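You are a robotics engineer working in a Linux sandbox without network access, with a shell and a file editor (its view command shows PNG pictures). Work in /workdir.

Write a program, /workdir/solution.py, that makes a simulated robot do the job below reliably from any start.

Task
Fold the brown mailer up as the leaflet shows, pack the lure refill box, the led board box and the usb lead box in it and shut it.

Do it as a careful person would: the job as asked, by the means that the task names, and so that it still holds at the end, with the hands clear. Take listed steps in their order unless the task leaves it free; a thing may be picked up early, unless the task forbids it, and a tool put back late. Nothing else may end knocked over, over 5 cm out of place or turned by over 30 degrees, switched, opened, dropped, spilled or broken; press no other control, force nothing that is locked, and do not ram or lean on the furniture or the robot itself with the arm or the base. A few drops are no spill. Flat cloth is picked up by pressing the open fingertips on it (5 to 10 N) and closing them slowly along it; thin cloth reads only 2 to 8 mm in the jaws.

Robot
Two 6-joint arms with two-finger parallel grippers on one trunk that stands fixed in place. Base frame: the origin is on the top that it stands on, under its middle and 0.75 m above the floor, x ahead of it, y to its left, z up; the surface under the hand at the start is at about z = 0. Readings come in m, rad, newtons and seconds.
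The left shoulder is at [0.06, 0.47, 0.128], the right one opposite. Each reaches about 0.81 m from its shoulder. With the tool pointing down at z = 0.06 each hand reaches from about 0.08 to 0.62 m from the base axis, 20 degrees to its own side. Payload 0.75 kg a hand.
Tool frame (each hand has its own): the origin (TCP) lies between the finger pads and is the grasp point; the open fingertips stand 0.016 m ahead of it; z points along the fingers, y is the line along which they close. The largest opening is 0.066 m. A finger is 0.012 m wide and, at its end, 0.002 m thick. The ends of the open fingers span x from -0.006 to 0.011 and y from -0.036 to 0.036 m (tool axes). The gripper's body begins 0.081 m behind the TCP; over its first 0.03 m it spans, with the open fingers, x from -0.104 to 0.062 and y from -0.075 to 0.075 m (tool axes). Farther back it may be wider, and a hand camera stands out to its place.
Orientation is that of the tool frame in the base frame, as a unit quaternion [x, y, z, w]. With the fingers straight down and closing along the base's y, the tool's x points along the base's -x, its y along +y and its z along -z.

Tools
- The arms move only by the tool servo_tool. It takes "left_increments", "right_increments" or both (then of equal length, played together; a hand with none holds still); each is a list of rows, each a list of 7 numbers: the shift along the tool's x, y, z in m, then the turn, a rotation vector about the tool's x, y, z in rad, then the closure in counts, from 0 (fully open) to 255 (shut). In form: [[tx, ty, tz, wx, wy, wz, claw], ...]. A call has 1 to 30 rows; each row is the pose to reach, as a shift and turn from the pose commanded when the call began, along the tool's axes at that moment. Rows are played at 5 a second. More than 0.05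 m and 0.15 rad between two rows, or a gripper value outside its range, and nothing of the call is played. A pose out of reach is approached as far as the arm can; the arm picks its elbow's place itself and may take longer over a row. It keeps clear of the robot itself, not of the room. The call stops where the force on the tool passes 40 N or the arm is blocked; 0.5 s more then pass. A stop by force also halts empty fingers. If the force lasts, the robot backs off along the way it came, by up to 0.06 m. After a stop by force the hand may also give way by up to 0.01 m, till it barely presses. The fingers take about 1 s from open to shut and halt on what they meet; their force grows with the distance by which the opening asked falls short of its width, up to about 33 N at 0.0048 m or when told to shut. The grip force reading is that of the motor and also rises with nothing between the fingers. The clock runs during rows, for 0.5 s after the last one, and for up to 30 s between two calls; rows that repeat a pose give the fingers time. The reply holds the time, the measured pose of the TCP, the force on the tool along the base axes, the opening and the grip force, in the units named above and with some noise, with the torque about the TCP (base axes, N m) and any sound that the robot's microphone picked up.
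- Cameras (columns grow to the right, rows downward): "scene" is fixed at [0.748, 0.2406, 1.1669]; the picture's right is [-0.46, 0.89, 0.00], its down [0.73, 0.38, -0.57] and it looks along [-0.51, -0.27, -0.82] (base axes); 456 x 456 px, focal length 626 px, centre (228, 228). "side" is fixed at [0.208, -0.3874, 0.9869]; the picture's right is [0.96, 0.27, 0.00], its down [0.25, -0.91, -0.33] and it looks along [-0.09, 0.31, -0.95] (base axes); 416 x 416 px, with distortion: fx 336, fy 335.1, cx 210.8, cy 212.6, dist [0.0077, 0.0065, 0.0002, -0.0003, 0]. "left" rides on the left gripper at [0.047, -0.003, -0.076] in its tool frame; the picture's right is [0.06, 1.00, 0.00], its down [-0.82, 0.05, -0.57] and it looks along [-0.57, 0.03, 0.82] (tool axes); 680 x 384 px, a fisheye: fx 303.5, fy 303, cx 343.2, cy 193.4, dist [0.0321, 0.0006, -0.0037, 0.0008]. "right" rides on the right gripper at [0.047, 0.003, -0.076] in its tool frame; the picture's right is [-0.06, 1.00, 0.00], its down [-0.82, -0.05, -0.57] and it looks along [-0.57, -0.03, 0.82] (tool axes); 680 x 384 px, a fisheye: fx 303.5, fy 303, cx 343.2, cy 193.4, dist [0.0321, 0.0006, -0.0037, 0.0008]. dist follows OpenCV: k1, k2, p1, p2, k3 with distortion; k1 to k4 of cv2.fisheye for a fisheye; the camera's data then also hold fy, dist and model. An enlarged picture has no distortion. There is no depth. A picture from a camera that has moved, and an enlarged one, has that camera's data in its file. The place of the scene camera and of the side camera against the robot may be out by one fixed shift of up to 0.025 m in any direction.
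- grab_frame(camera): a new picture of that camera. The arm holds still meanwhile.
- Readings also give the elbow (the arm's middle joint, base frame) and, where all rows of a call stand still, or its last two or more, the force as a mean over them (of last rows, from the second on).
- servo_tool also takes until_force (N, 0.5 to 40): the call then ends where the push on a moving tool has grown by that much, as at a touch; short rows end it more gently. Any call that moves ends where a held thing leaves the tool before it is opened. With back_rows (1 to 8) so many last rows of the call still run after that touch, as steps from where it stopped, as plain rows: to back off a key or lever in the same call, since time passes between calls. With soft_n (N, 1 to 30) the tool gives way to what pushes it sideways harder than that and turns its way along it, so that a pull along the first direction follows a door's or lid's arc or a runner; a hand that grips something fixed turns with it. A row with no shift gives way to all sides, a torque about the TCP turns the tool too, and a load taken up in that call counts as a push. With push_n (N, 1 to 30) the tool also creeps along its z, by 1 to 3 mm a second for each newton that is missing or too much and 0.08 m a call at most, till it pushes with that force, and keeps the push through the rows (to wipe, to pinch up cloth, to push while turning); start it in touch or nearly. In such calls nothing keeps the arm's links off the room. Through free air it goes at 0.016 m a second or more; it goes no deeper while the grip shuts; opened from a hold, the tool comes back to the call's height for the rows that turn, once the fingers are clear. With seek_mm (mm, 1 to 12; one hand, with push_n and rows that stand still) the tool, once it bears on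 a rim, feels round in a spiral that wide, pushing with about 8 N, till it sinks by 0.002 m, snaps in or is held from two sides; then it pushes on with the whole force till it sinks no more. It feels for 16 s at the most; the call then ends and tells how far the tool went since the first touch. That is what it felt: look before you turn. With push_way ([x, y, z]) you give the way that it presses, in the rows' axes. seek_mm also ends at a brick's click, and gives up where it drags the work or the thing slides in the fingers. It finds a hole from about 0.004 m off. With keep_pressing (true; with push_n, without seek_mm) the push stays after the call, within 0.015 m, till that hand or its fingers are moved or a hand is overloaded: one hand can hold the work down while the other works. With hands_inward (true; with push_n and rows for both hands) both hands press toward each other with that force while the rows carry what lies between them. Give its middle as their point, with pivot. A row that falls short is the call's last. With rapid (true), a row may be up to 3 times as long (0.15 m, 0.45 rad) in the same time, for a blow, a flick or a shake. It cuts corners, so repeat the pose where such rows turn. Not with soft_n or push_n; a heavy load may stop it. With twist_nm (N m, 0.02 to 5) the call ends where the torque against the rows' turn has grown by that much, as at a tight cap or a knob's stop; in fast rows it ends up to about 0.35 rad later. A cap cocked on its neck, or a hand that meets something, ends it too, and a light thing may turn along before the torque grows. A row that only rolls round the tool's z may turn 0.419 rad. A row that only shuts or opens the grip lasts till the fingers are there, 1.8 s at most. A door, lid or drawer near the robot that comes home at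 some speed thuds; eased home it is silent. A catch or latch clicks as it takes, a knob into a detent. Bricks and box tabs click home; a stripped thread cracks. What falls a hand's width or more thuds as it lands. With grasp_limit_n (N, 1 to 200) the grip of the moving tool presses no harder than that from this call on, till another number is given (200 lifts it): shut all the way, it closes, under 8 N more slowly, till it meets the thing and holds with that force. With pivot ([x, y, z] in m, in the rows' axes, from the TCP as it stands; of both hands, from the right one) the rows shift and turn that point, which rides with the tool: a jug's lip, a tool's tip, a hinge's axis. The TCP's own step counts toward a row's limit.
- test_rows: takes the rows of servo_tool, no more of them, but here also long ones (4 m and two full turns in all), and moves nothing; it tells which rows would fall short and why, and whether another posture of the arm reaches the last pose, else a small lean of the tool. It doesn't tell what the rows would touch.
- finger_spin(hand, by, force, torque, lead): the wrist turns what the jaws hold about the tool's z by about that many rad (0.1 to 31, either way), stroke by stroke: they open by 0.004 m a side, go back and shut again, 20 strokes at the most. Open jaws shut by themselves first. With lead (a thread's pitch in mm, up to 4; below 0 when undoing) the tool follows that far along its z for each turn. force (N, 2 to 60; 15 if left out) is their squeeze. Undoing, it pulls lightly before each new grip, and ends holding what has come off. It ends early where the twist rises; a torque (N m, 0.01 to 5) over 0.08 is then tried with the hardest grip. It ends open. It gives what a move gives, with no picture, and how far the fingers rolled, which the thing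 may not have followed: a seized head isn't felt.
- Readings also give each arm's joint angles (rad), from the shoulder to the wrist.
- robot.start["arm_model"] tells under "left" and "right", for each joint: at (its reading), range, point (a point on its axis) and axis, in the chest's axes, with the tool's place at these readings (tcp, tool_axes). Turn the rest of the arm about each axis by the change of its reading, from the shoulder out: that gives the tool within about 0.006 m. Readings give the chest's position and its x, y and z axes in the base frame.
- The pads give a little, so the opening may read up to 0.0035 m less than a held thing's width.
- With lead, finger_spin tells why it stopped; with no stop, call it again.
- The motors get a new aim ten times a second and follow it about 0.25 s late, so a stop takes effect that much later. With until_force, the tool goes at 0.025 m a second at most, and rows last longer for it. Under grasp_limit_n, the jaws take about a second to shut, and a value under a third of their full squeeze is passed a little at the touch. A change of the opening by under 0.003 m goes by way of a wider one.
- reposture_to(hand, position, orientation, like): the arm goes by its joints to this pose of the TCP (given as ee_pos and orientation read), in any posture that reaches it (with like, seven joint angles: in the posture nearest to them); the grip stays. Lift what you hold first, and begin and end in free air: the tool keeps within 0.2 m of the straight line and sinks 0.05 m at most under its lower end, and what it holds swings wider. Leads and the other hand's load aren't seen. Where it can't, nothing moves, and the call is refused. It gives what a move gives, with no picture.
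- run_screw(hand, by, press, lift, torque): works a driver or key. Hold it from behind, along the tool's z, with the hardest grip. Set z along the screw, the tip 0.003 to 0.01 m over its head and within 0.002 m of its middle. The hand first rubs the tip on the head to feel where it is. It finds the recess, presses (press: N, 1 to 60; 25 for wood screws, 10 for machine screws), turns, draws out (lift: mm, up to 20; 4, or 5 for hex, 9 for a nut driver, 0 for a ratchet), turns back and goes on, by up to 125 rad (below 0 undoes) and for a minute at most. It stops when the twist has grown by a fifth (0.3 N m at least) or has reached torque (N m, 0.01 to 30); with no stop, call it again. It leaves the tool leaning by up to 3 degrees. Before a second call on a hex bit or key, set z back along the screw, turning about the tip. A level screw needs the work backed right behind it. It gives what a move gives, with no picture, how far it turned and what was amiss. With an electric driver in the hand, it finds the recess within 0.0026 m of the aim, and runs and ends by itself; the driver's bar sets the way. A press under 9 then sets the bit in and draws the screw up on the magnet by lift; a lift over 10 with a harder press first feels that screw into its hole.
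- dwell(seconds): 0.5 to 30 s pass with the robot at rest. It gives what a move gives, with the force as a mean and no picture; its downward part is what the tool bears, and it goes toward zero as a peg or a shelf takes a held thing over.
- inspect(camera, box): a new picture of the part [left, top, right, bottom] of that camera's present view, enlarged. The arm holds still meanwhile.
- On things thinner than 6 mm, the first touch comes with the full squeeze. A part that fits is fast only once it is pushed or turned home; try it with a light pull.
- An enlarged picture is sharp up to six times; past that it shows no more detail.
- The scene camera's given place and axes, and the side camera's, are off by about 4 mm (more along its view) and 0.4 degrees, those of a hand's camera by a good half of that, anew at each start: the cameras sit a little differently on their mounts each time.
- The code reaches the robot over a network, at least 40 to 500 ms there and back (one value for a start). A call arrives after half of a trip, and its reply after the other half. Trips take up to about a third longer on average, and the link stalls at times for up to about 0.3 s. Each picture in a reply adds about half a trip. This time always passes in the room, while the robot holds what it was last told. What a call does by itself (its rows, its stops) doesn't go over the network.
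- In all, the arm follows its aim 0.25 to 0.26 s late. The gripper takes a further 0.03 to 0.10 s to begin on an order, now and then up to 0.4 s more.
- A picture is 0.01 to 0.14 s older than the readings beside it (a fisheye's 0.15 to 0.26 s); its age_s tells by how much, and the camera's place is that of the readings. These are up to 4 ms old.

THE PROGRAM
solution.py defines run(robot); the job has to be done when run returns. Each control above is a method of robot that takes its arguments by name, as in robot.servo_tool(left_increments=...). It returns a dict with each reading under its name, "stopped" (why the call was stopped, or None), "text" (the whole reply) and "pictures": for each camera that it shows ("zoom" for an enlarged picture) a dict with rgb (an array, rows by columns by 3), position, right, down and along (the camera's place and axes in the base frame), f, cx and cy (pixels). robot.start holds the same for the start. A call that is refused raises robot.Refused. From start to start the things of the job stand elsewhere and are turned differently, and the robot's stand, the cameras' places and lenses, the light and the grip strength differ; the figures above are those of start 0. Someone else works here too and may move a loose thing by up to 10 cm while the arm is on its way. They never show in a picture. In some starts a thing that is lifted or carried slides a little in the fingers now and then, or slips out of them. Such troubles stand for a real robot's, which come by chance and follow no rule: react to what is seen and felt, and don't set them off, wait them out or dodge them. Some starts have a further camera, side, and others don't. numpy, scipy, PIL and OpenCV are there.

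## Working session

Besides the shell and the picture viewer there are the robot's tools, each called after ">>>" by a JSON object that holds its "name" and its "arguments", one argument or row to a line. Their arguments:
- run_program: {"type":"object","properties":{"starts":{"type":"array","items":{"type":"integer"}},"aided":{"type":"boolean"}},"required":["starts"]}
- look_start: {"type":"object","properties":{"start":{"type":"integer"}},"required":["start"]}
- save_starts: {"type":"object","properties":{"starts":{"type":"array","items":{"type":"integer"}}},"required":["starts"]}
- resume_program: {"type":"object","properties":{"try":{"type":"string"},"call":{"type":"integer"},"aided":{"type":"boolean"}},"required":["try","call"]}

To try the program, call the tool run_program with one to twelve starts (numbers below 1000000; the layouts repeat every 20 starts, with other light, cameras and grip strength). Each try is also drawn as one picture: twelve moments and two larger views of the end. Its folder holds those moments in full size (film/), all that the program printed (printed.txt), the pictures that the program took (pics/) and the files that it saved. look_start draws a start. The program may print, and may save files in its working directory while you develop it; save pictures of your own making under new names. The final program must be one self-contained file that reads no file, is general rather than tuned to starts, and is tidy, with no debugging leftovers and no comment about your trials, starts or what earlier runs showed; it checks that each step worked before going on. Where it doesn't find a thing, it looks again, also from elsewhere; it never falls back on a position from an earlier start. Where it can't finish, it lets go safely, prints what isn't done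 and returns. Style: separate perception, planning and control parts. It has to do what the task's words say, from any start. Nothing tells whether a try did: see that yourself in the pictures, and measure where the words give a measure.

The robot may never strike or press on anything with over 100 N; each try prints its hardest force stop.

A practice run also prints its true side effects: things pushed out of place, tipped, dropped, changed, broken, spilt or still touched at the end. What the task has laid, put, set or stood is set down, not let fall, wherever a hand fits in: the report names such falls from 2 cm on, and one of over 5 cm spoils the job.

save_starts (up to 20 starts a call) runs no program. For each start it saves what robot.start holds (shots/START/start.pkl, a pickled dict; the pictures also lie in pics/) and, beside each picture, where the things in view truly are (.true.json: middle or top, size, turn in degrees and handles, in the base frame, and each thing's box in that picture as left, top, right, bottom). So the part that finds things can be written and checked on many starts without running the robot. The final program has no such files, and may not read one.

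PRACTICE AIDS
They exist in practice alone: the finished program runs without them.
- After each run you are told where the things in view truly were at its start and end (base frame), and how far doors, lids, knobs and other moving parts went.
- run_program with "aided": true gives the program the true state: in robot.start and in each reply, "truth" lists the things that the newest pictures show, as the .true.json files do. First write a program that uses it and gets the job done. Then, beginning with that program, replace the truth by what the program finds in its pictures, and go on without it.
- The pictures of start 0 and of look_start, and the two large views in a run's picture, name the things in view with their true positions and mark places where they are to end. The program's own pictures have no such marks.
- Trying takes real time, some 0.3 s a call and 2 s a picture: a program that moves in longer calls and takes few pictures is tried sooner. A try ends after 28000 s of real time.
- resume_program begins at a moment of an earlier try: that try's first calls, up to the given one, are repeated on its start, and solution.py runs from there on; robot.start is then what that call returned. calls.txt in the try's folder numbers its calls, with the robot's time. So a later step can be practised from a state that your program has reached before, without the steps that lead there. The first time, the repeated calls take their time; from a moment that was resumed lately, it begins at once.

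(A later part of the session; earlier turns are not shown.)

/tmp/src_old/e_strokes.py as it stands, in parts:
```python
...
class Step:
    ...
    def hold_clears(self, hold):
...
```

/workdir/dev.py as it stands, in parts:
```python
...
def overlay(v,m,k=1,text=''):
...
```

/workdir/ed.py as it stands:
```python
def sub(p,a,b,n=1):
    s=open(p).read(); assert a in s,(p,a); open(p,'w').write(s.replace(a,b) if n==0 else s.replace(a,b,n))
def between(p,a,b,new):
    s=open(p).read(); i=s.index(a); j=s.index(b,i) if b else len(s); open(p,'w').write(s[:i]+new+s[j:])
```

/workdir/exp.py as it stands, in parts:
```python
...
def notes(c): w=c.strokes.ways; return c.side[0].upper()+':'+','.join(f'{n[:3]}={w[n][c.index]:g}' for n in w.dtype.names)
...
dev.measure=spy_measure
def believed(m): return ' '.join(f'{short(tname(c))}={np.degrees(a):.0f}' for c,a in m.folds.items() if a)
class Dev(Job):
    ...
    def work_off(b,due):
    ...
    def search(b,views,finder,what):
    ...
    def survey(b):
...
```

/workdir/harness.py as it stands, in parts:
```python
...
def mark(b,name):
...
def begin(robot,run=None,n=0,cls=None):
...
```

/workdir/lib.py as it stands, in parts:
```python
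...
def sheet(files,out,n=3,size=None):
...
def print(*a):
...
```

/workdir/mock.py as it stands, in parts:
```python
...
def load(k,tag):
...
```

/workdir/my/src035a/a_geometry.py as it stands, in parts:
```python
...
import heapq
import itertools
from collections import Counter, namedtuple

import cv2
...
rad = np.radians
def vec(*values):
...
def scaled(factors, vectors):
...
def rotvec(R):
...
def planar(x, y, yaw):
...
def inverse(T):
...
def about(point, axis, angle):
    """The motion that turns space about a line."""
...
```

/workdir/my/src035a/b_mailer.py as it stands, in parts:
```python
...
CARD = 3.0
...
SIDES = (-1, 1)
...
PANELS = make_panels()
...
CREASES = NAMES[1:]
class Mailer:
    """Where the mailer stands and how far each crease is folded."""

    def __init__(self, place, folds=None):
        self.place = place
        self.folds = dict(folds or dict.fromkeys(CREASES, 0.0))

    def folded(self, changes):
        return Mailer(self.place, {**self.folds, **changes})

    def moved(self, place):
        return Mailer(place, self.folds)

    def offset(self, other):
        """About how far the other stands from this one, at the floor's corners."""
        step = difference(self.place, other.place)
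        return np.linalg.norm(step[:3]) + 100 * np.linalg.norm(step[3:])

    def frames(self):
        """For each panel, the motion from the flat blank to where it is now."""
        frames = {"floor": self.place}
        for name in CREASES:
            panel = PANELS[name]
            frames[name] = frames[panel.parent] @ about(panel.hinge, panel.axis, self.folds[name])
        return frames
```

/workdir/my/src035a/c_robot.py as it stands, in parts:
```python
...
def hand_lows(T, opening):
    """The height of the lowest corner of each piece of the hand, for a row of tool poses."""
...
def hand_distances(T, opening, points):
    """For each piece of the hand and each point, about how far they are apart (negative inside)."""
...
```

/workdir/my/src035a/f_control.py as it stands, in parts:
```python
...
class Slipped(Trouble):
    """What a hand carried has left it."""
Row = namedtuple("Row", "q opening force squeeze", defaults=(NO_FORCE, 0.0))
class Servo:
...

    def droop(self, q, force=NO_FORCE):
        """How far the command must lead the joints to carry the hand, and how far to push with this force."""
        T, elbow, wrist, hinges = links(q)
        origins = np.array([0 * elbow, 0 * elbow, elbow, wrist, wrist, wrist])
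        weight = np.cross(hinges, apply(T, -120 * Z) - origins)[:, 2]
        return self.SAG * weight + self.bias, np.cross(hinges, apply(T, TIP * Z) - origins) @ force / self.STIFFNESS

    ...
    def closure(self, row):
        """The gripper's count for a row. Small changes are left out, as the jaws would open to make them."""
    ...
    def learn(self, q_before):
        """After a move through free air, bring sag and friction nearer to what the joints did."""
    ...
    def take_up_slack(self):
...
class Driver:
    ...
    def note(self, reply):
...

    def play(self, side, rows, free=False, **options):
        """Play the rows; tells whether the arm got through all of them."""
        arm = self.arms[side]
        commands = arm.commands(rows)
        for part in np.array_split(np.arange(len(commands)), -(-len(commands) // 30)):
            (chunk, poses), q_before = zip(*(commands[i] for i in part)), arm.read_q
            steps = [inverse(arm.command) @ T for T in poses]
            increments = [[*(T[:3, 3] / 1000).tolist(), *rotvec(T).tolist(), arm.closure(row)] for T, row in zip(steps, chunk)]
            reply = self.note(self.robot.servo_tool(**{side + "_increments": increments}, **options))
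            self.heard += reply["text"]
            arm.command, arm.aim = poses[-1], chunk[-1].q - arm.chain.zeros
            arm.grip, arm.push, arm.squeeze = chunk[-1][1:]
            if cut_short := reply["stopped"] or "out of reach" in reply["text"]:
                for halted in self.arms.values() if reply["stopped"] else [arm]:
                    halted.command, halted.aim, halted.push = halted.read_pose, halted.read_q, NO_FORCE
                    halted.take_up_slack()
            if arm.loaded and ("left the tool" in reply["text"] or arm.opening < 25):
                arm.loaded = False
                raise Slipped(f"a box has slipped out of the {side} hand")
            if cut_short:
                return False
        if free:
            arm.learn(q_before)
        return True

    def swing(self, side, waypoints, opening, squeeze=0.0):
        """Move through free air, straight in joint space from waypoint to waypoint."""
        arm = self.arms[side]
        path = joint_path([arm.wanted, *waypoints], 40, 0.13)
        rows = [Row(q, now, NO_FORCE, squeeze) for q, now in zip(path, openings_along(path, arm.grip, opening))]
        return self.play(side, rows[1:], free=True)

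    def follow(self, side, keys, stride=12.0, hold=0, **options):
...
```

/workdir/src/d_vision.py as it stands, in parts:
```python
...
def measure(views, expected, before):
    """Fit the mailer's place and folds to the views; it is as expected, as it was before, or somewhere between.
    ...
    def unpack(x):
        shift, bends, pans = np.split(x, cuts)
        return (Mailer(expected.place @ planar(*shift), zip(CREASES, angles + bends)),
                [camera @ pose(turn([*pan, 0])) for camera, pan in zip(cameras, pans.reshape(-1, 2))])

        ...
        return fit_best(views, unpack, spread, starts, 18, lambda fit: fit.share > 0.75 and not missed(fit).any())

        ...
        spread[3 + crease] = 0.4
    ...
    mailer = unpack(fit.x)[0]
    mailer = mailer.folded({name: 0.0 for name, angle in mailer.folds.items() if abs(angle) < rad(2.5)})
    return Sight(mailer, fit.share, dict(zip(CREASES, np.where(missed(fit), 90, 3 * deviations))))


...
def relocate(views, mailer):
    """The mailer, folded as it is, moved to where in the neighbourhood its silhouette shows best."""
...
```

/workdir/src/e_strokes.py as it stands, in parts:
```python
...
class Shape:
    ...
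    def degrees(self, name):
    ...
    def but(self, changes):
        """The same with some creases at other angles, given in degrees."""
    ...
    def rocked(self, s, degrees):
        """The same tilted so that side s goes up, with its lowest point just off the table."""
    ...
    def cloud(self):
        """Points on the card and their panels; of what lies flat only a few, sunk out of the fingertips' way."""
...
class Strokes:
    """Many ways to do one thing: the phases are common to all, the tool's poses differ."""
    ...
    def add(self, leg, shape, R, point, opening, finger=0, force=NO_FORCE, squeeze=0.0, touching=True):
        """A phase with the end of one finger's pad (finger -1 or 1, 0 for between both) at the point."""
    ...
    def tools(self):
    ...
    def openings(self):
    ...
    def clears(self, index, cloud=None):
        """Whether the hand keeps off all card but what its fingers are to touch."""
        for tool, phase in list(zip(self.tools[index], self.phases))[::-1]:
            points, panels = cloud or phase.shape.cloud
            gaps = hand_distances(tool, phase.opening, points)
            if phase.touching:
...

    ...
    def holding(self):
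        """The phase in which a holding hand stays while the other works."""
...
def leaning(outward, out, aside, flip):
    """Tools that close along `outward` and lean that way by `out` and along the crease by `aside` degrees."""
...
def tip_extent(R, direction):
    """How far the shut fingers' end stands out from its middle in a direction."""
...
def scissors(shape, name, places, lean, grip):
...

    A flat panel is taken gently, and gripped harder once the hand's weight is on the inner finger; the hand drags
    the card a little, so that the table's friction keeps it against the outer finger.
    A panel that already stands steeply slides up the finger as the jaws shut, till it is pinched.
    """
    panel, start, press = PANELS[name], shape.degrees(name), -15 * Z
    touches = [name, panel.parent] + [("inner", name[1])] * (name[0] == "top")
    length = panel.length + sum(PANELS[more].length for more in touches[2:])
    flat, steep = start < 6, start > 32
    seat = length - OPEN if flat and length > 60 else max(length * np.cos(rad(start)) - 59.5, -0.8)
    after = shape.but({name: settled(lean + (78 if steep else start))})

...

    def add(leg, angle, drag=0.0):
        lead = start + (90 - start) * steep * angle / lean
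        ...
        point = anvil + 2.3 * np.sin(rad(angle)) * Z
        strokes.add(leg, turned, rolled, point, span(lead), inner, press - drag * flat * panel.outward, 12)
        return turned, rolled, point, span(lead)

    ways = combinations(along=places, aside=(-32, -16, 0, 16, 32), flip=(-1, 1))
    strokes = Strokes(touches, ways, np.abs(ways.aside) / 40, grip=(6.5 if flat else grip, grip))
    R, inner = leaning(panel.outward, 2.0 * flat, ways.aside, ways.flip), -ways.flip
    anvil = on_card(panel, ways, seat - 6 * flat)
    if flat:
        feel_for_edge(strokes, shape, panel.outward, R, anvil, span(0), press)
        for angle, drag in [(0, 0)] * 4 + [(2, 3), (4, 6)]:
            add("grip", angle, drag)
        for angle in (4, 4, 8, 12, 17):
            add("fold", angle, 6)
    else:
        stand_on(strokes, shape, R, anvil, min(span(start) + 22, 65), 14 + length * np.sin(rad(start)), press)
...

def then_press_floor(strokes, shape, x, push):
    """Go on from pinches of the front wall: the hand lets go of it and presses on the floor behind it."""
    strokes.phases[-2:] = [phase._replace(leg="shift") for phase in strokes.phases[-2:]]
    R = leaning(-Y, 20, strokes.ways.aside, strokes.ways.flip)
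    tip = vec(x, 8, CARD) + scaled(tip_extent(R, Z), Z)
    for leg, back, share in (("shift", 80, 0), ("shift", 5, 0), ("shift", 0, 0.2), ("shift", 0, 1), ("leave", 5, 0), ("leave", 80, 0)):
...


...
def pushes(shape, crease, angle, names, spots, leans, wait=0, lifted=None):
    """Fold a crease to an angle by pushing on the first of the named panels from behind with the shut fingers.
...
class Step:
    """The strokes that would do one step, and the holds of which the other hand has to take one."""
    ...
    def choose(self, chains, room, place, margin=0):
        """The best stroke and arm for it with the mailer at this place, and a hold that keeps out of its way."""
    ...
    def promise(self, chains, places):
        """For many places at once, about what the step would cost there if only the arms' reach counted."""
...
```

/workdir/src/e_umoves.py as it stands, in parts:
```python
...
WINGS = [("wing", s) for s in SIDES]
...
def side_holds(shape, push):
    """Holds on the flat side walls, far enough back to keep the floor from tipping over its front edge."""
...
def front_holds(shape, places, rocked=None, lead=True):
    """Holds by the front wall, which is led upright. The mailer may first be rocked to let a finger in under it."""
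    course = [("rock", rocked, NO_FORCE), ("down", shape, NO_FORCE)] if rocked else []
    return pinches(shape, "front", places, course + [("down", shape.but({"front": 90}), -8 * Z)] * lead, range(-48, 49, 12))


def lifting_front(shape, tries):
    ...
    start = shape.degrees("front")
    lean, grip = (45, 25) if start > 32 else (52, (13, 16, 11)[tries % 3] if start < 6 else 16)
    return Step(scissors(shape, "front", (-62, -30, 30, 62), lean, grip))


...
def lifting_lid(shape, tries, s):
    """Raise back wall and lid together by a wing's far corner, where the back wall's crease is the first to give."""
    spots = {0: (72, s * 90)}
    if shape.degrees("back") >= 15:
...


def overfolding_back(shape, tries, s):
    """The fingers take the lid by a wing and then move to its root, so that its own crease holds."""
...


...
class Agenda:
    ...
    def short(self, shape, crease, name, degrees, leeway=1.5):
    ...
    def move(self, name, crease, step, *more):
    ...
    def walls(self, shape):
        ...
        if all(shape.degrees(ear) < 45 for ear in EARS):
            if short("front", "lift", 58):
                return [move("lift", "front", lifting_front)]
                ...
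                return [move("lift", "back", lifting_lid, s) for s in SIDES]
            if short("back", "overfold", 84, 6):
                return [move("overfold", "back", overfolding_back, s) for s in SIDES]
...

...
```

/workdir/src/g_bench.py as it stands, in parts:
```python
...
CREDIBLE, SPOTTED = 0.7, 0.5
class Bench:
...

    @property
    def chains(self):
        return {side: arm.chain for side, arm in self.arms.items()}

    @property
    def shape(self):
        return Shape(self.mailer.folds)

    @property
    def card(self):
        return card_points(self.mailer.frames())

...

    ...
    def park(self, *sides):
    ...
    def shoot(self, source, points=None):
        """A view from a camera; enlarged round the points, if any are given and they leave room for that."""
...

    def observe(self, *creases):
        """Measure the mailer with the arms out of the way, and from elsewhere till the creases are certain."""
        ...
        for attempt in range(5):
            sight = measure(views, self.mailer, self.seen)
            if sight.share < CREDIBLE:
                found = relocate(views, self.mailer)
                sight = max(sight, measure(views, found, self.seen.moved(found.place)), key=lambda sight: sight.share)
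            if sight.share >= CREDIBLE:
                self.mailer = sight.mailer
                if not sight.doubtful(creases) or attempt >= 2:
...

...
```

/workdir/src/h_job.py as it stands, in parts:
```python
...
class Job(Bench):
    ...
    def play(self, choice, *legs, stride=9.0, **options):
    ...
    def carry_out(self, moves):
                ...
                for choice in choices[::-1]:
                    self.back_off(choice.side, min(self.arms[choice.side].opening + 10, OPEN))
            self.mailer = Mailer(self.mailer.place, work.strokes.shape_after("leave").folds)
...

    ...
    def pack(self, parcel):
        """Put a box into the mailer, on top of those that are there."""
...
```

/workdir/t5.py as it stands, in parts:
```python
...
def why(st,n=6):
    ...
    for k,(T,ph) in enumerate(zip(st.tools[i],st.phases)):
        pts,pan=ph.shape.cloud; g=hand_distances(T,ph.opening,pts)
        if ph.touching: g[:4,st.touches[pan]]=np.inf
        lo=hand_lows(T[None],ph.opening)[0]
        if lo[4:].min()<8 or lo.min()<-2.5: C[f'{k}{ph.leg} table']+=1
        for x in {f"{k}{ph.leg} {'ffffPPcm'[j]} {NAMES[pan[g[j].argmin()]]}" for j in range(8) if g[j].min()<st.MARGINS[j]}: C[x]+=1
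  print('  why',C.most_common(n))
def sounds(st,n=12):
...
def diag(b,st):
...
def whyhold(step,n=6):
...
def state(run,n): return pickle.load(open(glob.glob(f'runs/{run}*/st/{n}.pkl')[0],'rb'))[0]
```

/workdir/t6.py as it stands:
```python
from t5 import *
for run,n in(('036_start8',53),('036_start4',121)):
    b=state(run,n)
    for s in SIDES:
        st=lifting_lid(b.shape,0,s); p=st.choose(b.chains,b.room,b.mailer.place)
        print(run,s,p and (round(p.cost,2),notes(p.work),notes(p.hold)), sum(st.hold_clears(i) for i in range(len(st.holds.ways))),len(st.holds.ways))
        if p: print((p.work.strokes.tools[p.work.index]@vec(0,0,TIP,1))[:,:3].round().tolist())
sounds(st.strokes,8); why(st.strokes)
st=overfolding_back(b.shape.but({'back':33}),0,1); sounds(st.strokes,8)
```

```bash
cd /workdir; head -20 src/a_geometry.py | grep import; python3 - <<'E'
from ed import *
# driver: go on after the card has shifted in the jaws
between('src/f_control.py','    def play(self, side, rows','    def swing(','''    def play(self, side, rows, free=False, **options):
        """Play the rows; tells whether the arm got through all of them."""
        arm = self.arms[side]
        commands = arm.commands(rows)
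        for part in np.array_split(np.arange(len(commands)), -(-len(commands) // 30)):
            (chunk, poses), q_before = zip(*(commands[i] for i in part)), arm.read_q
            steps = [inverse(arm.command) @ T for T in poses]
            increments = [[*(T[:3, 3] / 1000).tolist(), *rotvec(T).tolist(), arm.closure(row)] for T, row in zip(steps, chunk)]
            reply = self.note(self.robot.servo_tool(**{side + "_increments": increments}, **options))
            self.heard += reply["text"]
            arm.command, arm.aim = poses[-1], chunk[-1].q - arm.chain.zeros
            arm.grip, arm.push, arm.squeeze = chunk[-1][1:]
            other_row, parted = self.arms[OTHER[side]].row, re.search(r"row (\\d+).*left the tool", reply["text"])
            if cut_short := reply["stopped"] or "out of reach" in reply["text"]:
                for halted in self.arms.values() if reply["stopped"] else [arm]:
                    halted.halt()
            if arm.loaded and (parted or arm.opening < 25):
                arm.loaded = False
                raise Slipped(f"a box has slipped out of the {side} hand")
            if parted:
                # Card that merely shifts between the fingers ends a call too.
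                rest = [row for row, _ in commands[part[0] + int(parted[1]):]]
                if other_row.force.any():
                    self.play(OTHER[side], [other_row])
                return not rest or self.play(side, rest, **options)
            if cut_short:
                return False
        if free:
            arm.learn(q_before)
        return True

''')
sub('src/f_control.py','''    def droop(self''','''    @property
    def row(self):
        return Row(self.wanted, self.grip, self.push, self.squeeze)

    def halt(self):
        """Take note that the robot has dropped the command and stands where it is."""
        self.command, self.aim, self.push = self.read_pose, self.read_q, NO_FORCE
        self.take_up_slack()

    def droop(self''')
sub('src/a_geometry.py','import itertools\n','import itertools\nimport re\n')
sub('src/h_job.py','min(self.arms[choice.side].opening + 10, OPEN))','max(self.arms[choice.side].opening, choice.strokes.openings[-1]))')
# scissors
sub('src/e_strokes.py','''    A flat panel is taken gently, and gripped harder once the hand's weight is on the inner finger; the hand drags
    the card a little, so that the table's friction keeps it against the outer finger.
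''','''    A flat panel is taken gently, and never gripped so hard that the inner finger would slide on the card.
''')
sub('src/e_strokes.py','''    touches = [name, panel.parent] + [("inner", name[1])] * (name[0] == "top")
    length = panel.length + sum(PANELS[more].length for more in touches[2:])
    flat, steep = start < 6, start > 32
    seat = length - OPEN if flat and length > 60 else''','''    length, flat, steep = panel.length, start < 6, start > 32
    seat = length - OPEN if flat else''')
sub('src/e_strokes.py','def add(leg, angle, drag=0.0):','def add(leg, angle, harder=1.0):')
sub('src/e_strokes.py','inner, press - drag * flat * panel.outward, 12)','inner, harder * press, 12 + 6 * flat * (leg == "fold"))')
sub('src/e_strokes.py','strokes = Strokes(touches, ways, np.abs(ways.aside) / 40, grip=(6.5','strokes = Strokes([name, panel.parent], ways, np.abs(ways.aside) / 40, grip=(6.5')
sub('src/e_strokes.py','seat - 6 * flat)','seat - 3 * flat)')
sub('src/e_strokes.py','''        for angle, drag in [(0, 0)] * 4 + [(2, 3), (4, 6)]:
            add("grip", angle, drag)
        for angle in (4, 4, 8, 12, 17):
            add("fold", angle, 6)
''','''        for angle in (0, 0, 0, 0, 1, 2):
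            add("grip", angle)
        for angle in (3, 3, 6, 10, 15, 24):
            add("fold", angle, 1.4)
''')
sub('src/e_umoves.py','(13, 16, 11)[tries % 3]','(10.5, 9, 12.5)[tries % 3]')
# tipping
sub('src/b_mailer.py','''    """Where the mailer stands and how far each crease is folded."""
''','''    """Where the mailer stands and how far each crease is folded.

    While its back wall is only a little up, it may have tipped over onto that wall; folds["tipped"] tells so.
    """
''')
sub('src/b_mailer.py','''        frames = {"floor": self.place}
''','''        frames = {"floor": self.place}
        if self.folds.get("tipped"):
            frames["floor"] = self.place @ about(PANELS["back"].hinge, PANELS["back"].axis, -self.folds["back"])
''')
sub('src/d_vision.py','return (Mailer(expected.place @ planar(*shift), zip(CREASES, angles + bends)),','return (expected.moved(expected.place @ planar(*shift)).folded(dict(zip(CREASES, angles + bends))),')
sub('src/d_vision.py','''{name: 0.0 for name, angle in mailer.folds.items() if abs(angle) < rad(2.5)})''','''{name: 0.0 for name in CREASES if abs(mailer.folds[name]) < rad(2.5)})''')
sub('src/g_bench.py','''            sight = measure(views, self.mailer, self.seen)
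            if sight.share < CREDIBLE:
''','''            sight = measure(views, self.mailer, self.seen)
            if sight.share < 0.85 and 0 < self.mailer.folds["back"] < rad(60):
                other = self.mailer.folded({"tipped": not self.mailer.folds.get("tipped")})
                sight = max(sight, measure(views, other, self.seen), key=lambda sight: sight.share)
            if sight.share < CREDIBLE:
''')
between('src/e_umoves.py','    spots = {0: (72','def overfolding_back','''    spots, level = {0: (72, s * 90)}, shape.but({"tipped": 0})
    if shape.degrees("back") >= 15 and not shape.folds.get("tipped"):
        return Step(pushes(shape, "back", 96, ["lid", *WINGS], spots, (46, 52), 5), side_holds(shape, 16))
    lifted = level.but({"back": max(shape.degrees("back") + 8, 24)})
    holds = then_press_floor(front_holds(shape, (-60, -30, 30, 60), level.rocked(s, 12), lead=False), level, s * 55, 16)
    return Step(pushes(level, "back", 96, ["lid", *WINGS], spots, (46, 52), 5, lifted), holds)


''')
sub('src/e_umoves.py','("down", shape, NO_FORCE)] if rocked','("down", shape.but({"tipped": 0}), NO_FORCE)] if rocked')
sub('src/e_strokes.py','R = leaning(-Y, 20, strokes.ways.aside','R = leaning(-Y, 28, strokes.ways.aside')
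sub('src/e_strokes.py','tip = vec(x, 8, CARD)','tip = vec(x, 0, CARD)')
between('src/e_umoves.py','            if short("front", "lift", 58)','            if short("back", "overfold"','''            if shape.degrees("back") < 3 and short("front", "lift", 58):
                return [move("lift", "front", lifting_front)]
            if shape.degrees("back") < 3 and short("front", "overfold", 84, 8):
                return [move("overfold", "front", overfolding_front)]
            if short("back", "lift", 32) or shape.folds.get("tipped"):
                return [move("lift", "back", lifting_lid, s) for s in SIDES]
''')
sub('exp.py',"for c,a in m.folds.items() if a)","for c,a in m.folds.items() if a and c!='tipped')+' TIPPED'*bool(m.folds.get('tipped'))")
E
cat >> t6.py <<'E'
for run,n in(('038_start8',202),('037_start8',133),('037_start8',92)):
    V,m,s0,sm,tr=pickle.load(open(f'runs/{run}/o{n}.pkl','rb'))
    m=m.folded({'back':rad(48)})
    for tip in (0,1):
        t=time.time(); s=measure(V[:3],m.folded({'tipped':tip}),s0); print(run,n,tip,round(s.share,2),believed(s.mailer),xyt(s.mailer.place),tr['back wall']['now'],round(time.time()-t))
b=state('036_start8',53); sh=b.shape.but({'back':26,'tipped':1})
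st=lifting_lid(sh,0,1); p=st.choose(b.chains,b.room,b.mailer.place); print(p and (p.cost,notes(p.work),notes(p.hold)))
E
timeout 300 python3 t6.py | cut -c1-250
```

```text
import functools
import heapq
import itertools
from collections import Counter, namedtuple
import cv2
import numpy as np
from scipy import ndimage, optimize, sparse
from scipy.sparse import csgraph
from scipy.spatial.distance import cdist
from scipy.spatial.transform import Rotation
036_start8 -1 None 8 72
036_start8 1 (np.float64(0.68), 'R:azi=45,lea=52,rol=45,fol=0', 'L:alo=30,asi=0,fli=-1') 8 72
[[120.0, 231.0, 43.0], [114.0, 224.0, 23.0], [90.0, 196.0, 23.0], [90.0, 185.0, 54.0], [90.0, 168.0, 81.0], [90.0, 148.0, 102.0], [90.0, 124.0, 119.0], [90.0, 99.0, 129.0], [90.0, 75.0, 135.0], [90.0, 50.0, 135.0], [90.0, 75.0, 135.0], [90.0, 99.0, 1
036_start4 -1 (np.float64(1.6), 'R:azi=135,lea=52,rol=315,fol=0', 'L:alo=-60,asi=0,fli=-1') 8 72
[[-120.0, 231.0, 43.0], [-114.0, 224.0, 23.0], [-90.0, 196.0, 23.0], [-90.0, 185.0, 54.0], [-90.0, 168.0, 81.0], [-90.0, 148.0, 102.0], [-90.0, 124.0, 119.0], [-90.0, 99.0, 129.0], [-90.0, 75.0, 135.0], [-90.0, 50.0, 135.0], [-90.0, 75.0, 135.0], [-9
036_start4 1 None 8 72
  sound 48 of 72 ('azimuth', 'lean', 'roll', 'follow') [(45.0, 52.0, 180.0, 0.0), (45.0, 52.0, 225.0, 0.0), (45.0, 52.0, 45.0, 0.0), (45.0, 52.0, 90.0, 0.0), (45.0, 52.0, 135.0, 0.0), (45.0, 52.0, 315.0, 0.0), (45.0, 52.0, 270.0, 0.0), (45.0, 46.0, 1
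  why [('1near table', 21), ('2near table', 21), ('2near c tuck', 3), ('0hover table', 3), ('14back c tuck', 2), ('3fold c tuck', 1)]
  sound 103 of 280 ('azimuth', 'lean', 'roll', 'follow') [(60.0, 68.0, 135.0, 0.0), (60.0, 68.0, 225.0, 0.0), (60.0, 68.0, 270.0, 0.0), (60.0, 68.0, 180.0, 0.0), (60.0, 68.0, 90.0, 0.0), (45.0, 68.0, 270.0, 0.0), (45.0, 68.0, 90.0, 0.0), (45.0, 68.0,
038_start8 202 0 0.45 FW=93 ROW=4 RIW=-3 [205.6 -15.9 -77.7] 26.0 1
038_start8 202 1 0.64 FW=79 BW=26 TIPPED [203.3 -16.5 -77.6] 26.0 1
037_start8 133 0 0.59 FW=90 RLW=14 [ 245.5  -19.5 -104.2] 8.6 1
037_start8 133 1 0.89 FW=82 BW=7 RLW=15 TIPPED [ 241.4  -16.7 -104. ] 8.6 1
037_start8 92 0 0.73 FW=86 RLW=13 [ 239.9  -22.6 -107.9] 6.6 1
037_start8 92 1 0.91 FW=82 BW=4 RLW=13 TIPPED [ 238.3  -21.  -107.8] 6.6 1
None
```

```bash
cd /workdir; python3 - <<'E'
from ed import *
sub('src/e_strokes.py','''        """Whether the hand keeps off all card but what its fingers are to touch."""
        for tool, phase in list(zip(self.tools[index], self.phases))[::-1]:
            points, panels = cloud or phase.shape.cloud
''','''        """Whether the hand keeps off all card but what its fingers are to touch; while it holds, off the card in the cloud."""
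        for i, (tool, phase) in list(enumerate(zip(self.tools[index], self.phases)))[::-1]:
            points, panels = cloud if cloud and i >= self.holding[0] else phase.shape.cloud
''')
sub('t5.py','''        g=hand_distances(T,ph.opening,pts)
        if ph.touching: g[:4,st.touches[pan]]=np.inf
        lo=hand_lows(T[None],ph.opening)[0]
        if lo[4:].min()<8 or lo.min()<-2.5: C[f'{k}{ph.leg} table']+=1
        for x in {f"{k}{ph.leg} {'ffffPPcm'[j]} {NAMES[pan[g[j].argmin()]]}" for j in range(8) if g[j].min()<st.MARGINS[j]}: C[x]+=1
  print('  whyhold''','''        pts,pan=step.swept if k>=st.holding[0] else ph.shape.cloud; g=hand_distances(T,ph.opening,pts)
        if ph.touching: g[:4,st.touches[pan]]=np.inf
        lo=hand_lows(T[None],ph.opening)[0]
        if lo[4:].min()<8 or lo.min()<-2.5: C[f'{k}{ph.leg} table']+=1
        for x in {f"{k}{ph.leg} {'ffffPPcm'[j]} {NAMES[pan[g[j].argmin()]]}" for j in range(8) if g[j].min()<st.MARGINS[j]}: C[x]+=1
  print('  whyhold''')
E
cat > t6.py <<'E'
from t5 import *
b=state('036_start8',53)
for sh in (b.shape,b.shape.but({'back':26,'tipped':1})):
  st=lifting_lid(sh,0,1); p=st.choose(b.chains,b.room,b.mailer.place); print(p and (p.cost,notes(p.work),notes(p.hold))); whyhold(st,8); print([tuple(map(int,st.holds.ways[i])) for i in range(72) if st.hold_clears(i)][:12])
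V,m,s0,sm,tr=pickle.load(open(f'runs/038_start8/o202.pkl','rb'))
s=measure(V[:3],m.folded({'tipped':1}),s0); print(s.share,believed(s.mailer)); sheet([overlay(v,s.mailer) for v in V[:3]],n=3,H=400)
E
timeout 300 python3 t6.py | cut -c1-350
```

```text
(np.float64(0.6762135236277862), 'R:azi=45,lea=52,rol=45,fol=0', 'L:alo=30,asi=0,fli=-1')
  whyhold [('9shift P front', 36), ("8shift f ('front ear', 1)", 32), ("9shift f ('front ear', 1)", 32), ("10shift f ('front ear', 1)", 32), ("11leave f ('front ear', 1)", 32), ('10shift P front', 32), ("9shift P ('front ear', 1)", 28), ("10shift P ('front ear', 1)", 28)]
[(-60, 0, -1), (-60, 0, 1), (-30, 0, -1), (-30, 0, 1), (30, 0, -1), (30, 0, 1), (60, 0, -1), (60, 0, 1)]
(np.float64(0.9837202541857015), 'R:azi=45,lea=52,rol=45,fol=0', 'L:alo=60,asi=0,fli=-1')
  whyhold [('9shift P front', 36), ("8shift f ('front ear', 1)", 32), ("9shift f ('front ear', 1)", 32), ("10shift f ('front ear', 1)", 32), ("11leave f ('front ear', 1)", 32), ('10shift P front', 32), ("9shift P ('front ear', 1)", 28), ("10shift P ('front ear', 1)", 28)]
[(-60, 0, -1), (-60, 0, 1), (-30, 0, -1), (-30, 0, 1), (30, 0, -1), (30, 0, 1), (60, 0, -1), (60, 0, 1)]
0.8831299302588616 FW=79 BW=26 TIPPED
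```

View /workdir/my/g.png

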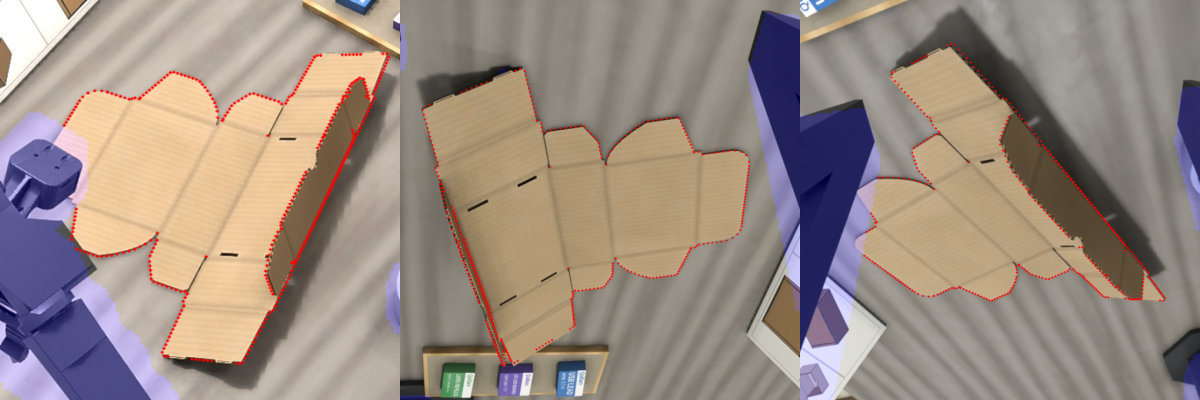

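```bash
cd /workdir; python3 - <<'E'
from ed import *
sub('src/e_strokes.py','R = leaning(-Y, 28, strokes.ways.aside','R = leaning(-Y, 28, strokes.ways.aside / 6')
between('src/g_bench.py','    def observe(self','            if sight.share >= CREDIBLE:','''    def make_out(self, views):
        """The best fit to the views: of the mailer as expected, tipped the other way, moved far, or near the best so far."""
        def better(guess, before):
            return max(sight, measure(views, guess, before), key=lambda sight: sight.share)

        sight = measure(views, self.mailer, self.seen)
        if sight.share < 0.85 and 0 < self.mailer.folds["back"] < rad(60):
            sight = better(self.mailer.folded({"tipped": not self.mailer.folds.get("tipped")}), self.seen)
        if sight.share < 0.6:
            found = relocate(views, self.mailer)
            sight = better(found, self.seen.moved(found.place))
        return better(sight.mailer, sight.mailer) if sight.share < 0.85 else sight

    def observe(self, *creases):
        """Measure the mailer with the arms out of the way, and from elsewhere till the creases are certain."""
        self.park(*SHOULDERS)
        views = [self.shoot(source, self.card) for source in ("scene", *SHOULDERS)]
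        for attempt in range(5):
            sight = self.make_out(views)
''')
E
cat > solution.py <<'E'
import sys; sys.path.insert(0,'/workdir')
from exp import *
@guarded
def run(robot):
    b=begin(robot,cls=Dev); b.snaps=True; b.survey(); mark(b,'cal')
    b.patience={**b.patience,('lift','front'):8,('lift','back'):3}
    b.work_off(b.agenda.walls)
    for p in PARCELS: b.pack(p); mark(b,p.name)
    b.work_off(b.agenda.lid)
E
cat > lg <<'E'
#!/bin/bash
# lg RUN START [from-pattern]
grep -v "^  File\|^    [a-z~^]* *[~^]\|^    [a-rt-z]\|^    self\|^Traceback" runs/$1_start$2/out.txt | sed -n "/${3:-.}/,\$p" | cut -c1-${W:-170}
E
chmod +x lg; timeout 500 python3 mock.py 8 4 | cut -c1-200
```

```text
8 ok [366. 124. 111.] slides 6 sim 670 cpu 37 0.2 0.3 0.6 0.0 0.7 2.0 1.0 0.3 0.4 0.8 0.3 1.2 |2| 0.0 0.0 0.0 |3| 0.1 0.1 1.0 0.2
4 TROUBLE the arms cannot get at the mailer to lift back | FW=85 [ 269. -150.  112.] slides 0 sim 80 cpu 11 0.3 0.4 0.4 0.4
```

```bash
cd /workdir; cat src/e_tslides.py; cat > t6.py <<'E'
from t5 import *
b=load(4,'')
for s in SIDES:
    st=lifting_lid(b.shape,0,s); sounds(st.strokes,4); whyhold(st,4); print(sum(st.hold_clears(i) for i in range(72)))
    P=np.array([planar(x,y,rad(a)) for x in range(180,420,40) for y in range(-160,161,40) for a in range(0,360,20)])
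    c=st.promise(b.chains,P); I=np.argsort(c)[:60]; ok=[(xyt(P[i]).tolist(),round(c[i],2),(lambda p:p and round(p.cost,2))(st.choose(b.chains,b.room,P[i],8))) for i in I]
    print(np.isfinite(c).sum(),len(P),sum(o[2] is not None for o in ok),ok[:8])
b.mailer=b.mailer.moved(P[I[0]]); diag(b,st)
E
timeout 300 python3 t6.py | sed 's/np.float64//g' | cut -c1-450
```

```text
class Slides:
    """All places to which the mailer can be slid, on a grid through where it stands.

    It is led by its front wall; while that is too low to be pinched, it is dragged by a fingertip and cannot be turned.
    """

    STRIDE, TURNS, REGRIP = 20.0, 36, 400.0

    def __init__(self, shape, place, chains, room):
        self.chains, self.room = chains, room
        xs, ys = (np.arange(low, high, self.STRIDE) + (at - low) % self.STRIDE
                  for at, low, high in zip(place[:2, 3], (0, -330), (480, 330)))
        x, y, yaw = np.meshgrid(xs, ys, heading(place) + np.arange(self.TURNS) * 2 * np.pi / self.TURNS, indexing="ij")
        self.places = stack_poses(spin(2, yaw), np.stack([x, y, 0 * x], -1)).reshape(-1, 4, 4)
        start = np.abs(self.places - place).sum((1, 2)).argmin()
        gaps = room.card_gap(self.places, card_points(shape.frames))
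        support = room.support(self.places, PANELS["floor"].outline)
        free = np.flatnonzero((gaps >= min(gaps[start] - 3, 12)) & (support >= min(support[start] - 3, 0)))
        self.dragged = shape.degrees("front") < 44
        if self.dragged:
            self.strokes = presses(shape, (-40, 40), [20], 9, [0], range(0, 360, 120))
        else:
            self.strokes = pinches(shape, "front", (-40, 40), [], (-30, 0, 30))
        self.grips = list(itertools.product(chains, filter(self.strokes.sound, range(len(self.strokes.ways)))))
        nodes = np.full((len(self.grips) + 1, x.size), -1)
        nodes[-1, free] = 0
        for layer, (side, index) in zip(nodes, self.grips):
            q = chains[side].joints(self.places[free] @ self.strokes.tools[index, [0, 2], None])
            able = np.flatnonzero(joint_room(q).min(0) > 0.04)
            layer[free[able[room.arm_gap(chains[side], q[1, able], 30.0, coarse=True) > 10]]] = 0
        self.layers, self.cells = np.nonzero(nodes == 0)
        nodes[self.layers, self.cells] = np.arange(len(self.cells))
        self.resting = nodes[-1]
        graph = self.graph(nodes.reshape(-1, *x.shape), 1 + 2 * ramp(gaps, 35, 10))
        self.lengths, self.before = csgraph.dijkstra(graph, directed=False, indices=self.resting[start], return_predecessors=True)

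    def graph(self, nodes, tightness):
        """Edges between neighbouring places under one grip, and from each grip to the mailer at rest."""
        held, edges = nodes[:-1], []
        steps = list(itertools.product((-1, 0, 1), (-1, 0, 1), [0] if self.dragged else (-1, 0, 1)))
        for step in steps[len(steps) // 2 + 1:]:
            padded = np.pad(held, ((0, 0), (1, 1), (1, 1), (0, 0)), constant_values=-1)
            edges.append((np.roll(padded, step, (1, 2, 3))[:, 1:-1, 1:-1], self.STRIDE * np.linalg.norm(step)))
        costs = vec(*(self.REGRIP / 2 + 100 * self.strokes.costs[index] for _, index in self.grips))[:, None, None, None]
        edges.append((np.broadcast_to(nodes[-1], held.shape), costs))
        a, b, weights = [], [], []
        for neighbours, cost in edges:
            linked = (held >= 0) & (neighbours >= 0)
            a.append(held[linked])
            b.append(neighbours[linked])
            weights.append(np.broadcast_to(cost, held.shape)[linked] * tightness[self.cells[a[-1]]])
        return sparse.csr_matrix((np.concatenate(weights), (np.concatenate(a), np.concatenate(b))), (len(self.cells),) * 2)

    def toward(self, step, limit):
        """The first grip and its row of places on the way to where the step costs less than the limit, or None."""
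        cells = np.flatnonzero(self.resting >= 0)
        cells = cells[np.isfinite(self.lengths[self.resting[cells]]) & (self.lengths[self.resting[cells]] > 0)]
        cells = cells[step.room_left(self.room, self.places[cells]) > 12]
        cells = np.random.default_rng(0).permutation(cells)[:3000]
        if not len(cells):
            return None
        efforts = self.lengths[self.resting[cells]] / 900
        hopes = step.promise(self.chains, self.places[cells]) + efforts
        found = []
        for _ in range(40):
            i = hopes.argmin()
            if not np.isfinite(hopes[i]) or len(found) == 4:
                break
            place = self.places[cells[i]]
            plan = step.choose(self.chains, self.room, place, margin=6)
            if plan and plan.cost < limit:
                found.append((plan.cost + efforts[i], cells[i]))
            apart = np.linalg.norm((self.places[cells] - place)[:, :2] @ np.diag([140, 0, 0, 1.0]), axis=(1, 2))
            hopes = np.where(apart < 40, np.inf, hopes + 0.5 * ramp(apart, 130, 40) * (plan is None))
        if not found:
            return None
        way = [self.resting[min(found)[1]]]
        while self.before[way[-1]] >= 0:
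            way.append(self.before[way[-1]])
        way = list(itertools.takewhile(lambda node: self.layers[node] < len(self.grips), way[-2::-1]))
        (side, index), places = self.grips[self.layers[way[0]]], self.places[self.cells[way]]
        return Choice(0, side, self.strokes, index, self.chains[side].joints(places[0] @ self.strokes.tools[index])), places
  sound 48 of 72 ('azimuth', 'lean', 'roll', 'follow') [(135.0, 52.0, 90.0, 0.0), (135.0, 52.0, 45.0, 0.0), (135.0, 52.0, 315.0, 0.0), (135.0, 52.0, 270.0, 0.0)]
  whyhold [("8shift f ('front ear', -1)", 20), ("9shift f ('front ear', -1)", 20), ('9shift m front', 8), ('10shift m front', 8)]
37
613 972 0 [([380.0, -40.0, 160.0], (0.67), None), ([380.0, 0.0, 160.0], (0.67), None), ([180.0, 0.0, 180.0], (0.67), None), ([180.0, -40.0, -80.0], (0.67), None), ([180.0, 0.0, -80.0], (0.67), None), ([300.0, -120.0, 160.0], (0.67), None), ([300.0, -160.0, -60.0], (0.67), None), ([180.0, 40.0, 180.0], (0.67), None)]
  sound 48 of 72 ('azimuth', 'lean', 'roll', 'follow') [(45.0, 52.0, 180.0, 0.0), (45.0, 52.0, 225.0, 0.0), (45.0, 52.0, 45.0, 0.0), (45.0, 52.0, 90.0, 0.0)]
  whyhold [("8shift f ('front ear', 1)", 20), ("9shift f ('front ear', 1)", 20), ('1near c front', 8), ('2grip c front', 8)]
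37
615 972 0 [([380.0, 0.0, 20.0], (0.67), None), ([180.0, -80.0, 0.0], (0.67), None), ([380.0, 40.0, 20.0], (0.67), None), ([180.0, 0.0, -100.0], (0.67), None), ([180.0, 0.0, 0.0], (0.67), None), ([380.0, 120.0, 160.0], (0.67), None), ([380.0, -40.0, 20.0], (0.67), None), ([300.0, -80.0, -120.0], (0.67), None)]
  room [1.16]   left work 20 0 [] holds 14    right work 0 0 [] holds 0 
```

```bash
cd /workdir; python3 - <<'E'
from ed import *
sub('src/e_umoves.py','level, s * 55, 16)','level, 16)')
sub('src/e_strokes.py','def then_press_floor(strokes, shape, x, push):','def then_press_floor(strokes, shape, push):')
sub('src/e_strokes.py','tip = vec(x, 0, CARD) + scaled(tip_extent(R, Z), Z)','tip = scaled(CARD + tip_extent(R, Z), Z)')
E
timeout 300 python3 t6.py | sed 's/np.float64//g' | cut -c1-350;  timeout 500 python3 mock.py 4 | cut -c1-200
```

```text
  sound 48 of 72 ('azimuth', 'lean', 'roll', 'follow') [(135.0, 52.0, 90.0, 0.0), (135.0, 52.0, 45.0, 0.0), (135.0, 52.0, 315.0, 0.0), (135.0, 52.0, 270.0, 0.0)]
  whyhold [('1near c front', 8), ('2grip c front', 8), ('3rock c front', 8), ('4down c front', 8)]
44
613 972 25 [([380.0, -40.0, 160.0], (0.67), (0.79)), ([180.0, 0.0, 180.0], (0.67), None), ([180.0, -40.0, -80.0], (0.67), None), ([380.0, 0.0, 160.0], (0.67), (0.67)), ([260.0, 40.0, 180.0], (0.67), (1.47)), ([300.0, -160.0, -60.0], (0.67), (2.09)), ([180.0, 40.0, 180.0], (0.67), None), ([180.0, 0.0, -80.0], (0.67), None)]
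  sound 48 of 72 ('azimuth', 'lean', 'roll', 'follow') [(45.0, 52.0, 180.0, 0.0), (45.0, 52.0, 225.0, 0.0), (45.0, 52.0, 45.0, 0.0), (45.0, 52.0, 90.0, 0.0)]
  whyhold [('1near c front', 8), ('2grip c front', 8), ('3rock c front', 8), ('4down c front', 8)]
44
615 972 4 [([380.0, 0.0, 20.0], (0.67), None), ([180.0, 0.0, -100.0], (0.67), None), ([180.0, 0.0, 0.0], (0.67), None), ([380.0, 40.0, 20.0], (0.67), None), ([180.0, 80.0, -100.0], (0.67), None), ([180.0, 80.0, 0.0], (0.67), None), ([180.0, 40.0, -100.0], (0.67), None), ([180.0, 40.0, 0.0], (0.67), None)]
  room [1.16]   left work 20 0 [] holds 15    right work 0 0 [] holds 0 
4 ok [189. -10. -68.] slides 13 sim 779 cpu 49 0.3 0.4 0.4 0.4 0.7 0.8 0.5 0.3 0.5 0.2 0.9 0.5 |7| 0.0 0.0 0.0 |10| 0.1 0.1 1.0 1.2
```

>>> {"name": "run_program", "arguments": {
  "starts": [8,4],
  "aided": true
}}

```text
start 8: the program ran to its end; ended at 514 s after 226 calls; force stops 0; side effects: none; picture: runs/039_start8/film.png
truly, at the start (base frame, m): brown mailer middle [0.206, -0.016, 0.002], turned -109.0 degrees; lure refill box middle [0.133, -0.321, 0.02], turned -94.0 degrees; brown mailer inside top [0.21, -0.018, 0.003], turned -109.0 degrees; led board box middle [0.221, -0.322, 0.02], turned -91.0 degrees; usb lead box middle [0.309, -0.322, 0.021], turned -87.0 degrees; spares board middle [0.221, -0.322, 0.006], turned -91.0 degrees; brown mailer right lid wing middle [0.338, -0.172, 0.002], turned to 0.0 degrees (shut 90.0, open 0.0); brown mailer right back ear middle [0.251, -0.153, 0.002], turned to 0.0 degrees (shut 90.0, open 0.0); brown mailer right inner wall middle [0.143, -0.2, 0.002], turned to 0.0 degrees (shut 90.0, open 0.0); brown mailer left inner wall middle [0.269,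 0.167, 0.002], turned to 0.0 degrees (shut 90.0, open 0.0); brown mailer right wall top middle [0.154, -0.168, 0.002], turned to 0.0 degrees (shut 90.0, open 0.0); brown mailer right outer wall middle [0.166, -0.135, 0.002], turned to -0.0 degrees (shut 90.0, open 0.0); brown mailer left wall top middle [0.258, 0.135, 0.002], turned to 0.0 degrees (shut 90.0, open 0.0); brown mailer lid middle [0.371, -0.073, 0.002], turned to -0.0 degrees (shut 90.0, open 0.0); brown mailer tuck flap middle [0.449, -0.099, 0.002], turned to -0.0 degrees (shut 90.0, open 0.0); brown mailer back wall middle [0.29, -0.045, 0.002], turned to -0.0 degrees (shut 90.0, open 0.0)
truly, at the end (base frame, m): brown mailer middle [0.277, 0.076, 0.002], turned 103.0 degrees; lure refill box middle [0.133, -0.321, 0.02], turned -94.0 degrees; brown mailer inside top [0.273, 0.075, 0.003], turned 103.0 degrees; led board box middle [0.221, -0.322, 0.02], turned -91.0 degrees; usb lead box middle [0.309, -0.322, 0.021], turned -87.0 degrees; brown mailer left inner wall middle [0.312, -0.076, 0.04], turned to 1.5 degrees (shut 90.0, open 0.0); brown mailer left front ear middle [0.335, -0.013, 0.034], turned to 68.7 degrees (shut 90.0, open 0.0); brown mailer left back ear middle [0.26, -0.031, 0.036], turned to 65.7 degrees (shut 90.0, open 0.0); brown mailer left lid wing middle [0.223, -0.045, 0.118], turned to 1.0 degrees (shut 90.0, open 0.0); brown mailer left outer wall middle [0.305, -0.046, 0.002], turned to 1.0 degrees (shut 90.0, open 0.0); brown mailer left wall top middle [0.312, -0.077, 0.006], turned to 89.7 degrees (shut 90.0, open 0.0); brown mailer lid middle [0.199, 0.058, 0.117], turned to 0.4 degrees (shut 90.0, open 0.0); brown mailer front wall middle [0.336, 0.089, 0.033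], turned to 83.2 degrees (shut 90.0, open 0.0); brown mailer back wall middle [0.216, 0.062, 0.033], turned to 78.4 degrees (shut 90.0, open 0.0); brown mailer tuck flap middle [0.184, 0.054, 0.198], turned to 0.0 degrees (shut 90.0, open 0.0); brown mailer right front ear middle [0.291, 0.179, 0.034], turned to 70.9 degrees (shut 90.0, open 0.0)
truly, parts that move: brown mailer right lid wing turns from 90 (shut) to 0 (open) degrees: 0 at the start, -1 to 7.8 on the way, -0.6 at the end; brown mailer right back ear turns from 90 (shut) to 0 (open) degrees: 0 at the start, -17.4 to 124.4 on the way, 65.6 at the end; brown mailer right inner wall turns from 90 (shut) to 0 (open) degrees: 0 at the start, -0.1 to 1.1 on the way, 1.1 at the end; brown mailer left inner wall turns from 90 (shut) to 0 (open) degrees: 0 at the start, 0 to 10.2 on the way, 1.5 at the end; brown mailer right wall top turns from 90 (shut) to 0 (open) degrees: 0 at the start, -0.2 to 1.4 on the way, 1 at the end; brown mailer right outer wall turns from 90 (shut) to 0 (open) degrees: -0 at the start, -0 to 3.4 on the way, 0.1 at the end; brown mailer left wall top turns from 90 (shut) to 0 (open) degrees: 0 at the start, -1.1 to 151.8 on the way, 89.7 at the end; brown mailer lid turns from 90 (shut) to 0 (open) degrees: -0 at the start, -0 to 10.7 on the way, 0.4 at the end

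start 4: the program ran to its end; ended at 194 s after 83 calls; force stops 0; side effects: none; picture: runs/039_start4/film.png
truly, at the start (base frame, m): brown mailer middle [0.269, -0.15, 0.002], turned 112.0 degrees; lure refill box middle [0.355, 0.206, 0.02], turned 37.0 degrees; brown mailer inside top [0.265, -0.152, 0.003], turned 112.0 degrees; led board box middle [0.298, 0.272, 0.02], turned 40.0 degrees; usb lead box middle [0.241, 0.339, 0.021], turned 44.0 degrees; brown mailer front wall middle [0.35, -0.117, 0.002], turned to 0.0 degrees (shut 90.0, open 0.0); brown mailer right front ear middle [0.305, -0.011, 0.002], turned to -0.0 degrees (shut 90.0, open 0.0); brown mailer right outer wall middle [0.221, -0.035, 0.002], turned to -0.0 degrees (shut 90.0, open 0.0); brown mailer right wall top middle [0.208, -0.002, 0.002], turned to 0.0 degrees (shut 90.0, open 0.0); brown mailer left front ear middle [0.392, -0.224, 0.002], turned to -0.0 degrees (shut 90.0, open 0.0); brown mailer right inner wall middle [0.195, 0.029, 0.002], turned to 0.0 degrees (shut 90.0, open 0.0); brown mailer right back ear middle [0.145, -0.077, 0.002], turned to 0.0 degrees (shut 90.0, open 0.0); brown mailer back wall middle [0.187, -0.184, 0.002], turned to -0.0 degrees (shut 90.0, open 0.0); brown mailer left outer wall middle [0.316, -0.266, 0.002], turned to -0.0 degrees (shut 90.0, open 0.0); brown mailer left wall top middle [0.329, -0.298, 0.002], turned to 0.0 degrees (shut 90.0, open 0.0); spares board middle [0.298, 0.272, 0.006], turned 40.0 degrees
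truly, at the end (base frame, m): brown mailer middle [0.193, -0.193, 0.002], turned 108.0 degrees; lure refill box middle [0.355, 0.206, 0.02], turned 37.0 degrees; brown mailer inside top [0.19, -0.194, 0.003], turned 108.0 degrees; led board box middle [0.298, 0.272, 0.02], turned 40.0 degrees; usb lead box middle [0.241, 0.339, 0.021], turned 44.0 degrees; brown mailer front wall middle [0.277, -0.166, 0.002], turned to 0.2 degrees (shut 90.0, open 0.0); brown mailer right front ear middle [0.241, -0.057, 0.002], turned to 0.2 degrees (shut 90.0, open 0.0); brown mailer right outer wall middle [0.155, -0.074, 0.002], turned to 0.4 degrees (shut 90.0, open 0.0); brown mailer right wall top middle [0.144, -0.041, 0.002], turned to -0.2 degrees (shut 90.0, open 0.0); brown mailer back wall middle [0.11, -0.22, 0.002], turned to -0.0 degrees (shut 90.0, open 0.0); brown mailer right back ear middle [0.076, -0.11, 0.002], turned to 0.4 degrees (shut 90.0, open 0.0); brown mailer right inner wall middle [0.134, -0.008, 0.002], turned to -0.1 degrees (shut 90.0, open 0.0); brown mailer left front ear middle [0.311, -0.276, 0.002], turned to 0.3 degrees (shut 90.0, open 0.0); brown mailer left outer wall middle [0.232, -0.312, 0.002], turned to 0.1 degrees (shut 90.0, open 0.0); brown mailer left back ear middle [0.146, -0.329, 0.002], turned to 0.4 degrees (shut 90.0, open 0.0); brown mailer left wall top middle [0.243, -0.345, 0.002], turned to -0.1 degrees (shut 90.0, open 0.0)
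truly, parts that move: brown mailer front wall turns from 90 (shut) to 0 (open) degrees: 0 at the start, 0 to 2.3 on the way, 0.2 at the end; brown mailer right front ear turns from 90 (shut) to 0 (open) degrees: -0 at the start, -0 to 0.2 on the way, 0.2 at the end; brown mailer right outer wall turns from 90 (shut) to 0 (open) degrees: -0 at the start, -0 to 0.7 on the way, 0.4 at the end; brown mailer right wall top turns from 90 (shut) to 0 (open) degrees: 0 at the start, -0.2 to 0 on the way, -0.2 at the end; brown mailer left front ear turns from 90 (shut) to 0 (open) degrees: -0 at the start, -0 to 0.3 on the way, 0.3 at the end; brown mailer right inner wall turns from 90 (shut) to 0 (open) degrees: 0 at the start, -0.1 to 0 on the way, -0.1 at the end; brown mailer right back ear turns from 90 (shut) to 0 (open) degrees: 0 at the start, 0 to 0.4 on the way, 0.4 at the end; brown mailer back wall turns from 90 (shut) to 0 (open) degrees: -0 at the start, -0.1 to -0 on the way, -0 at the end
```

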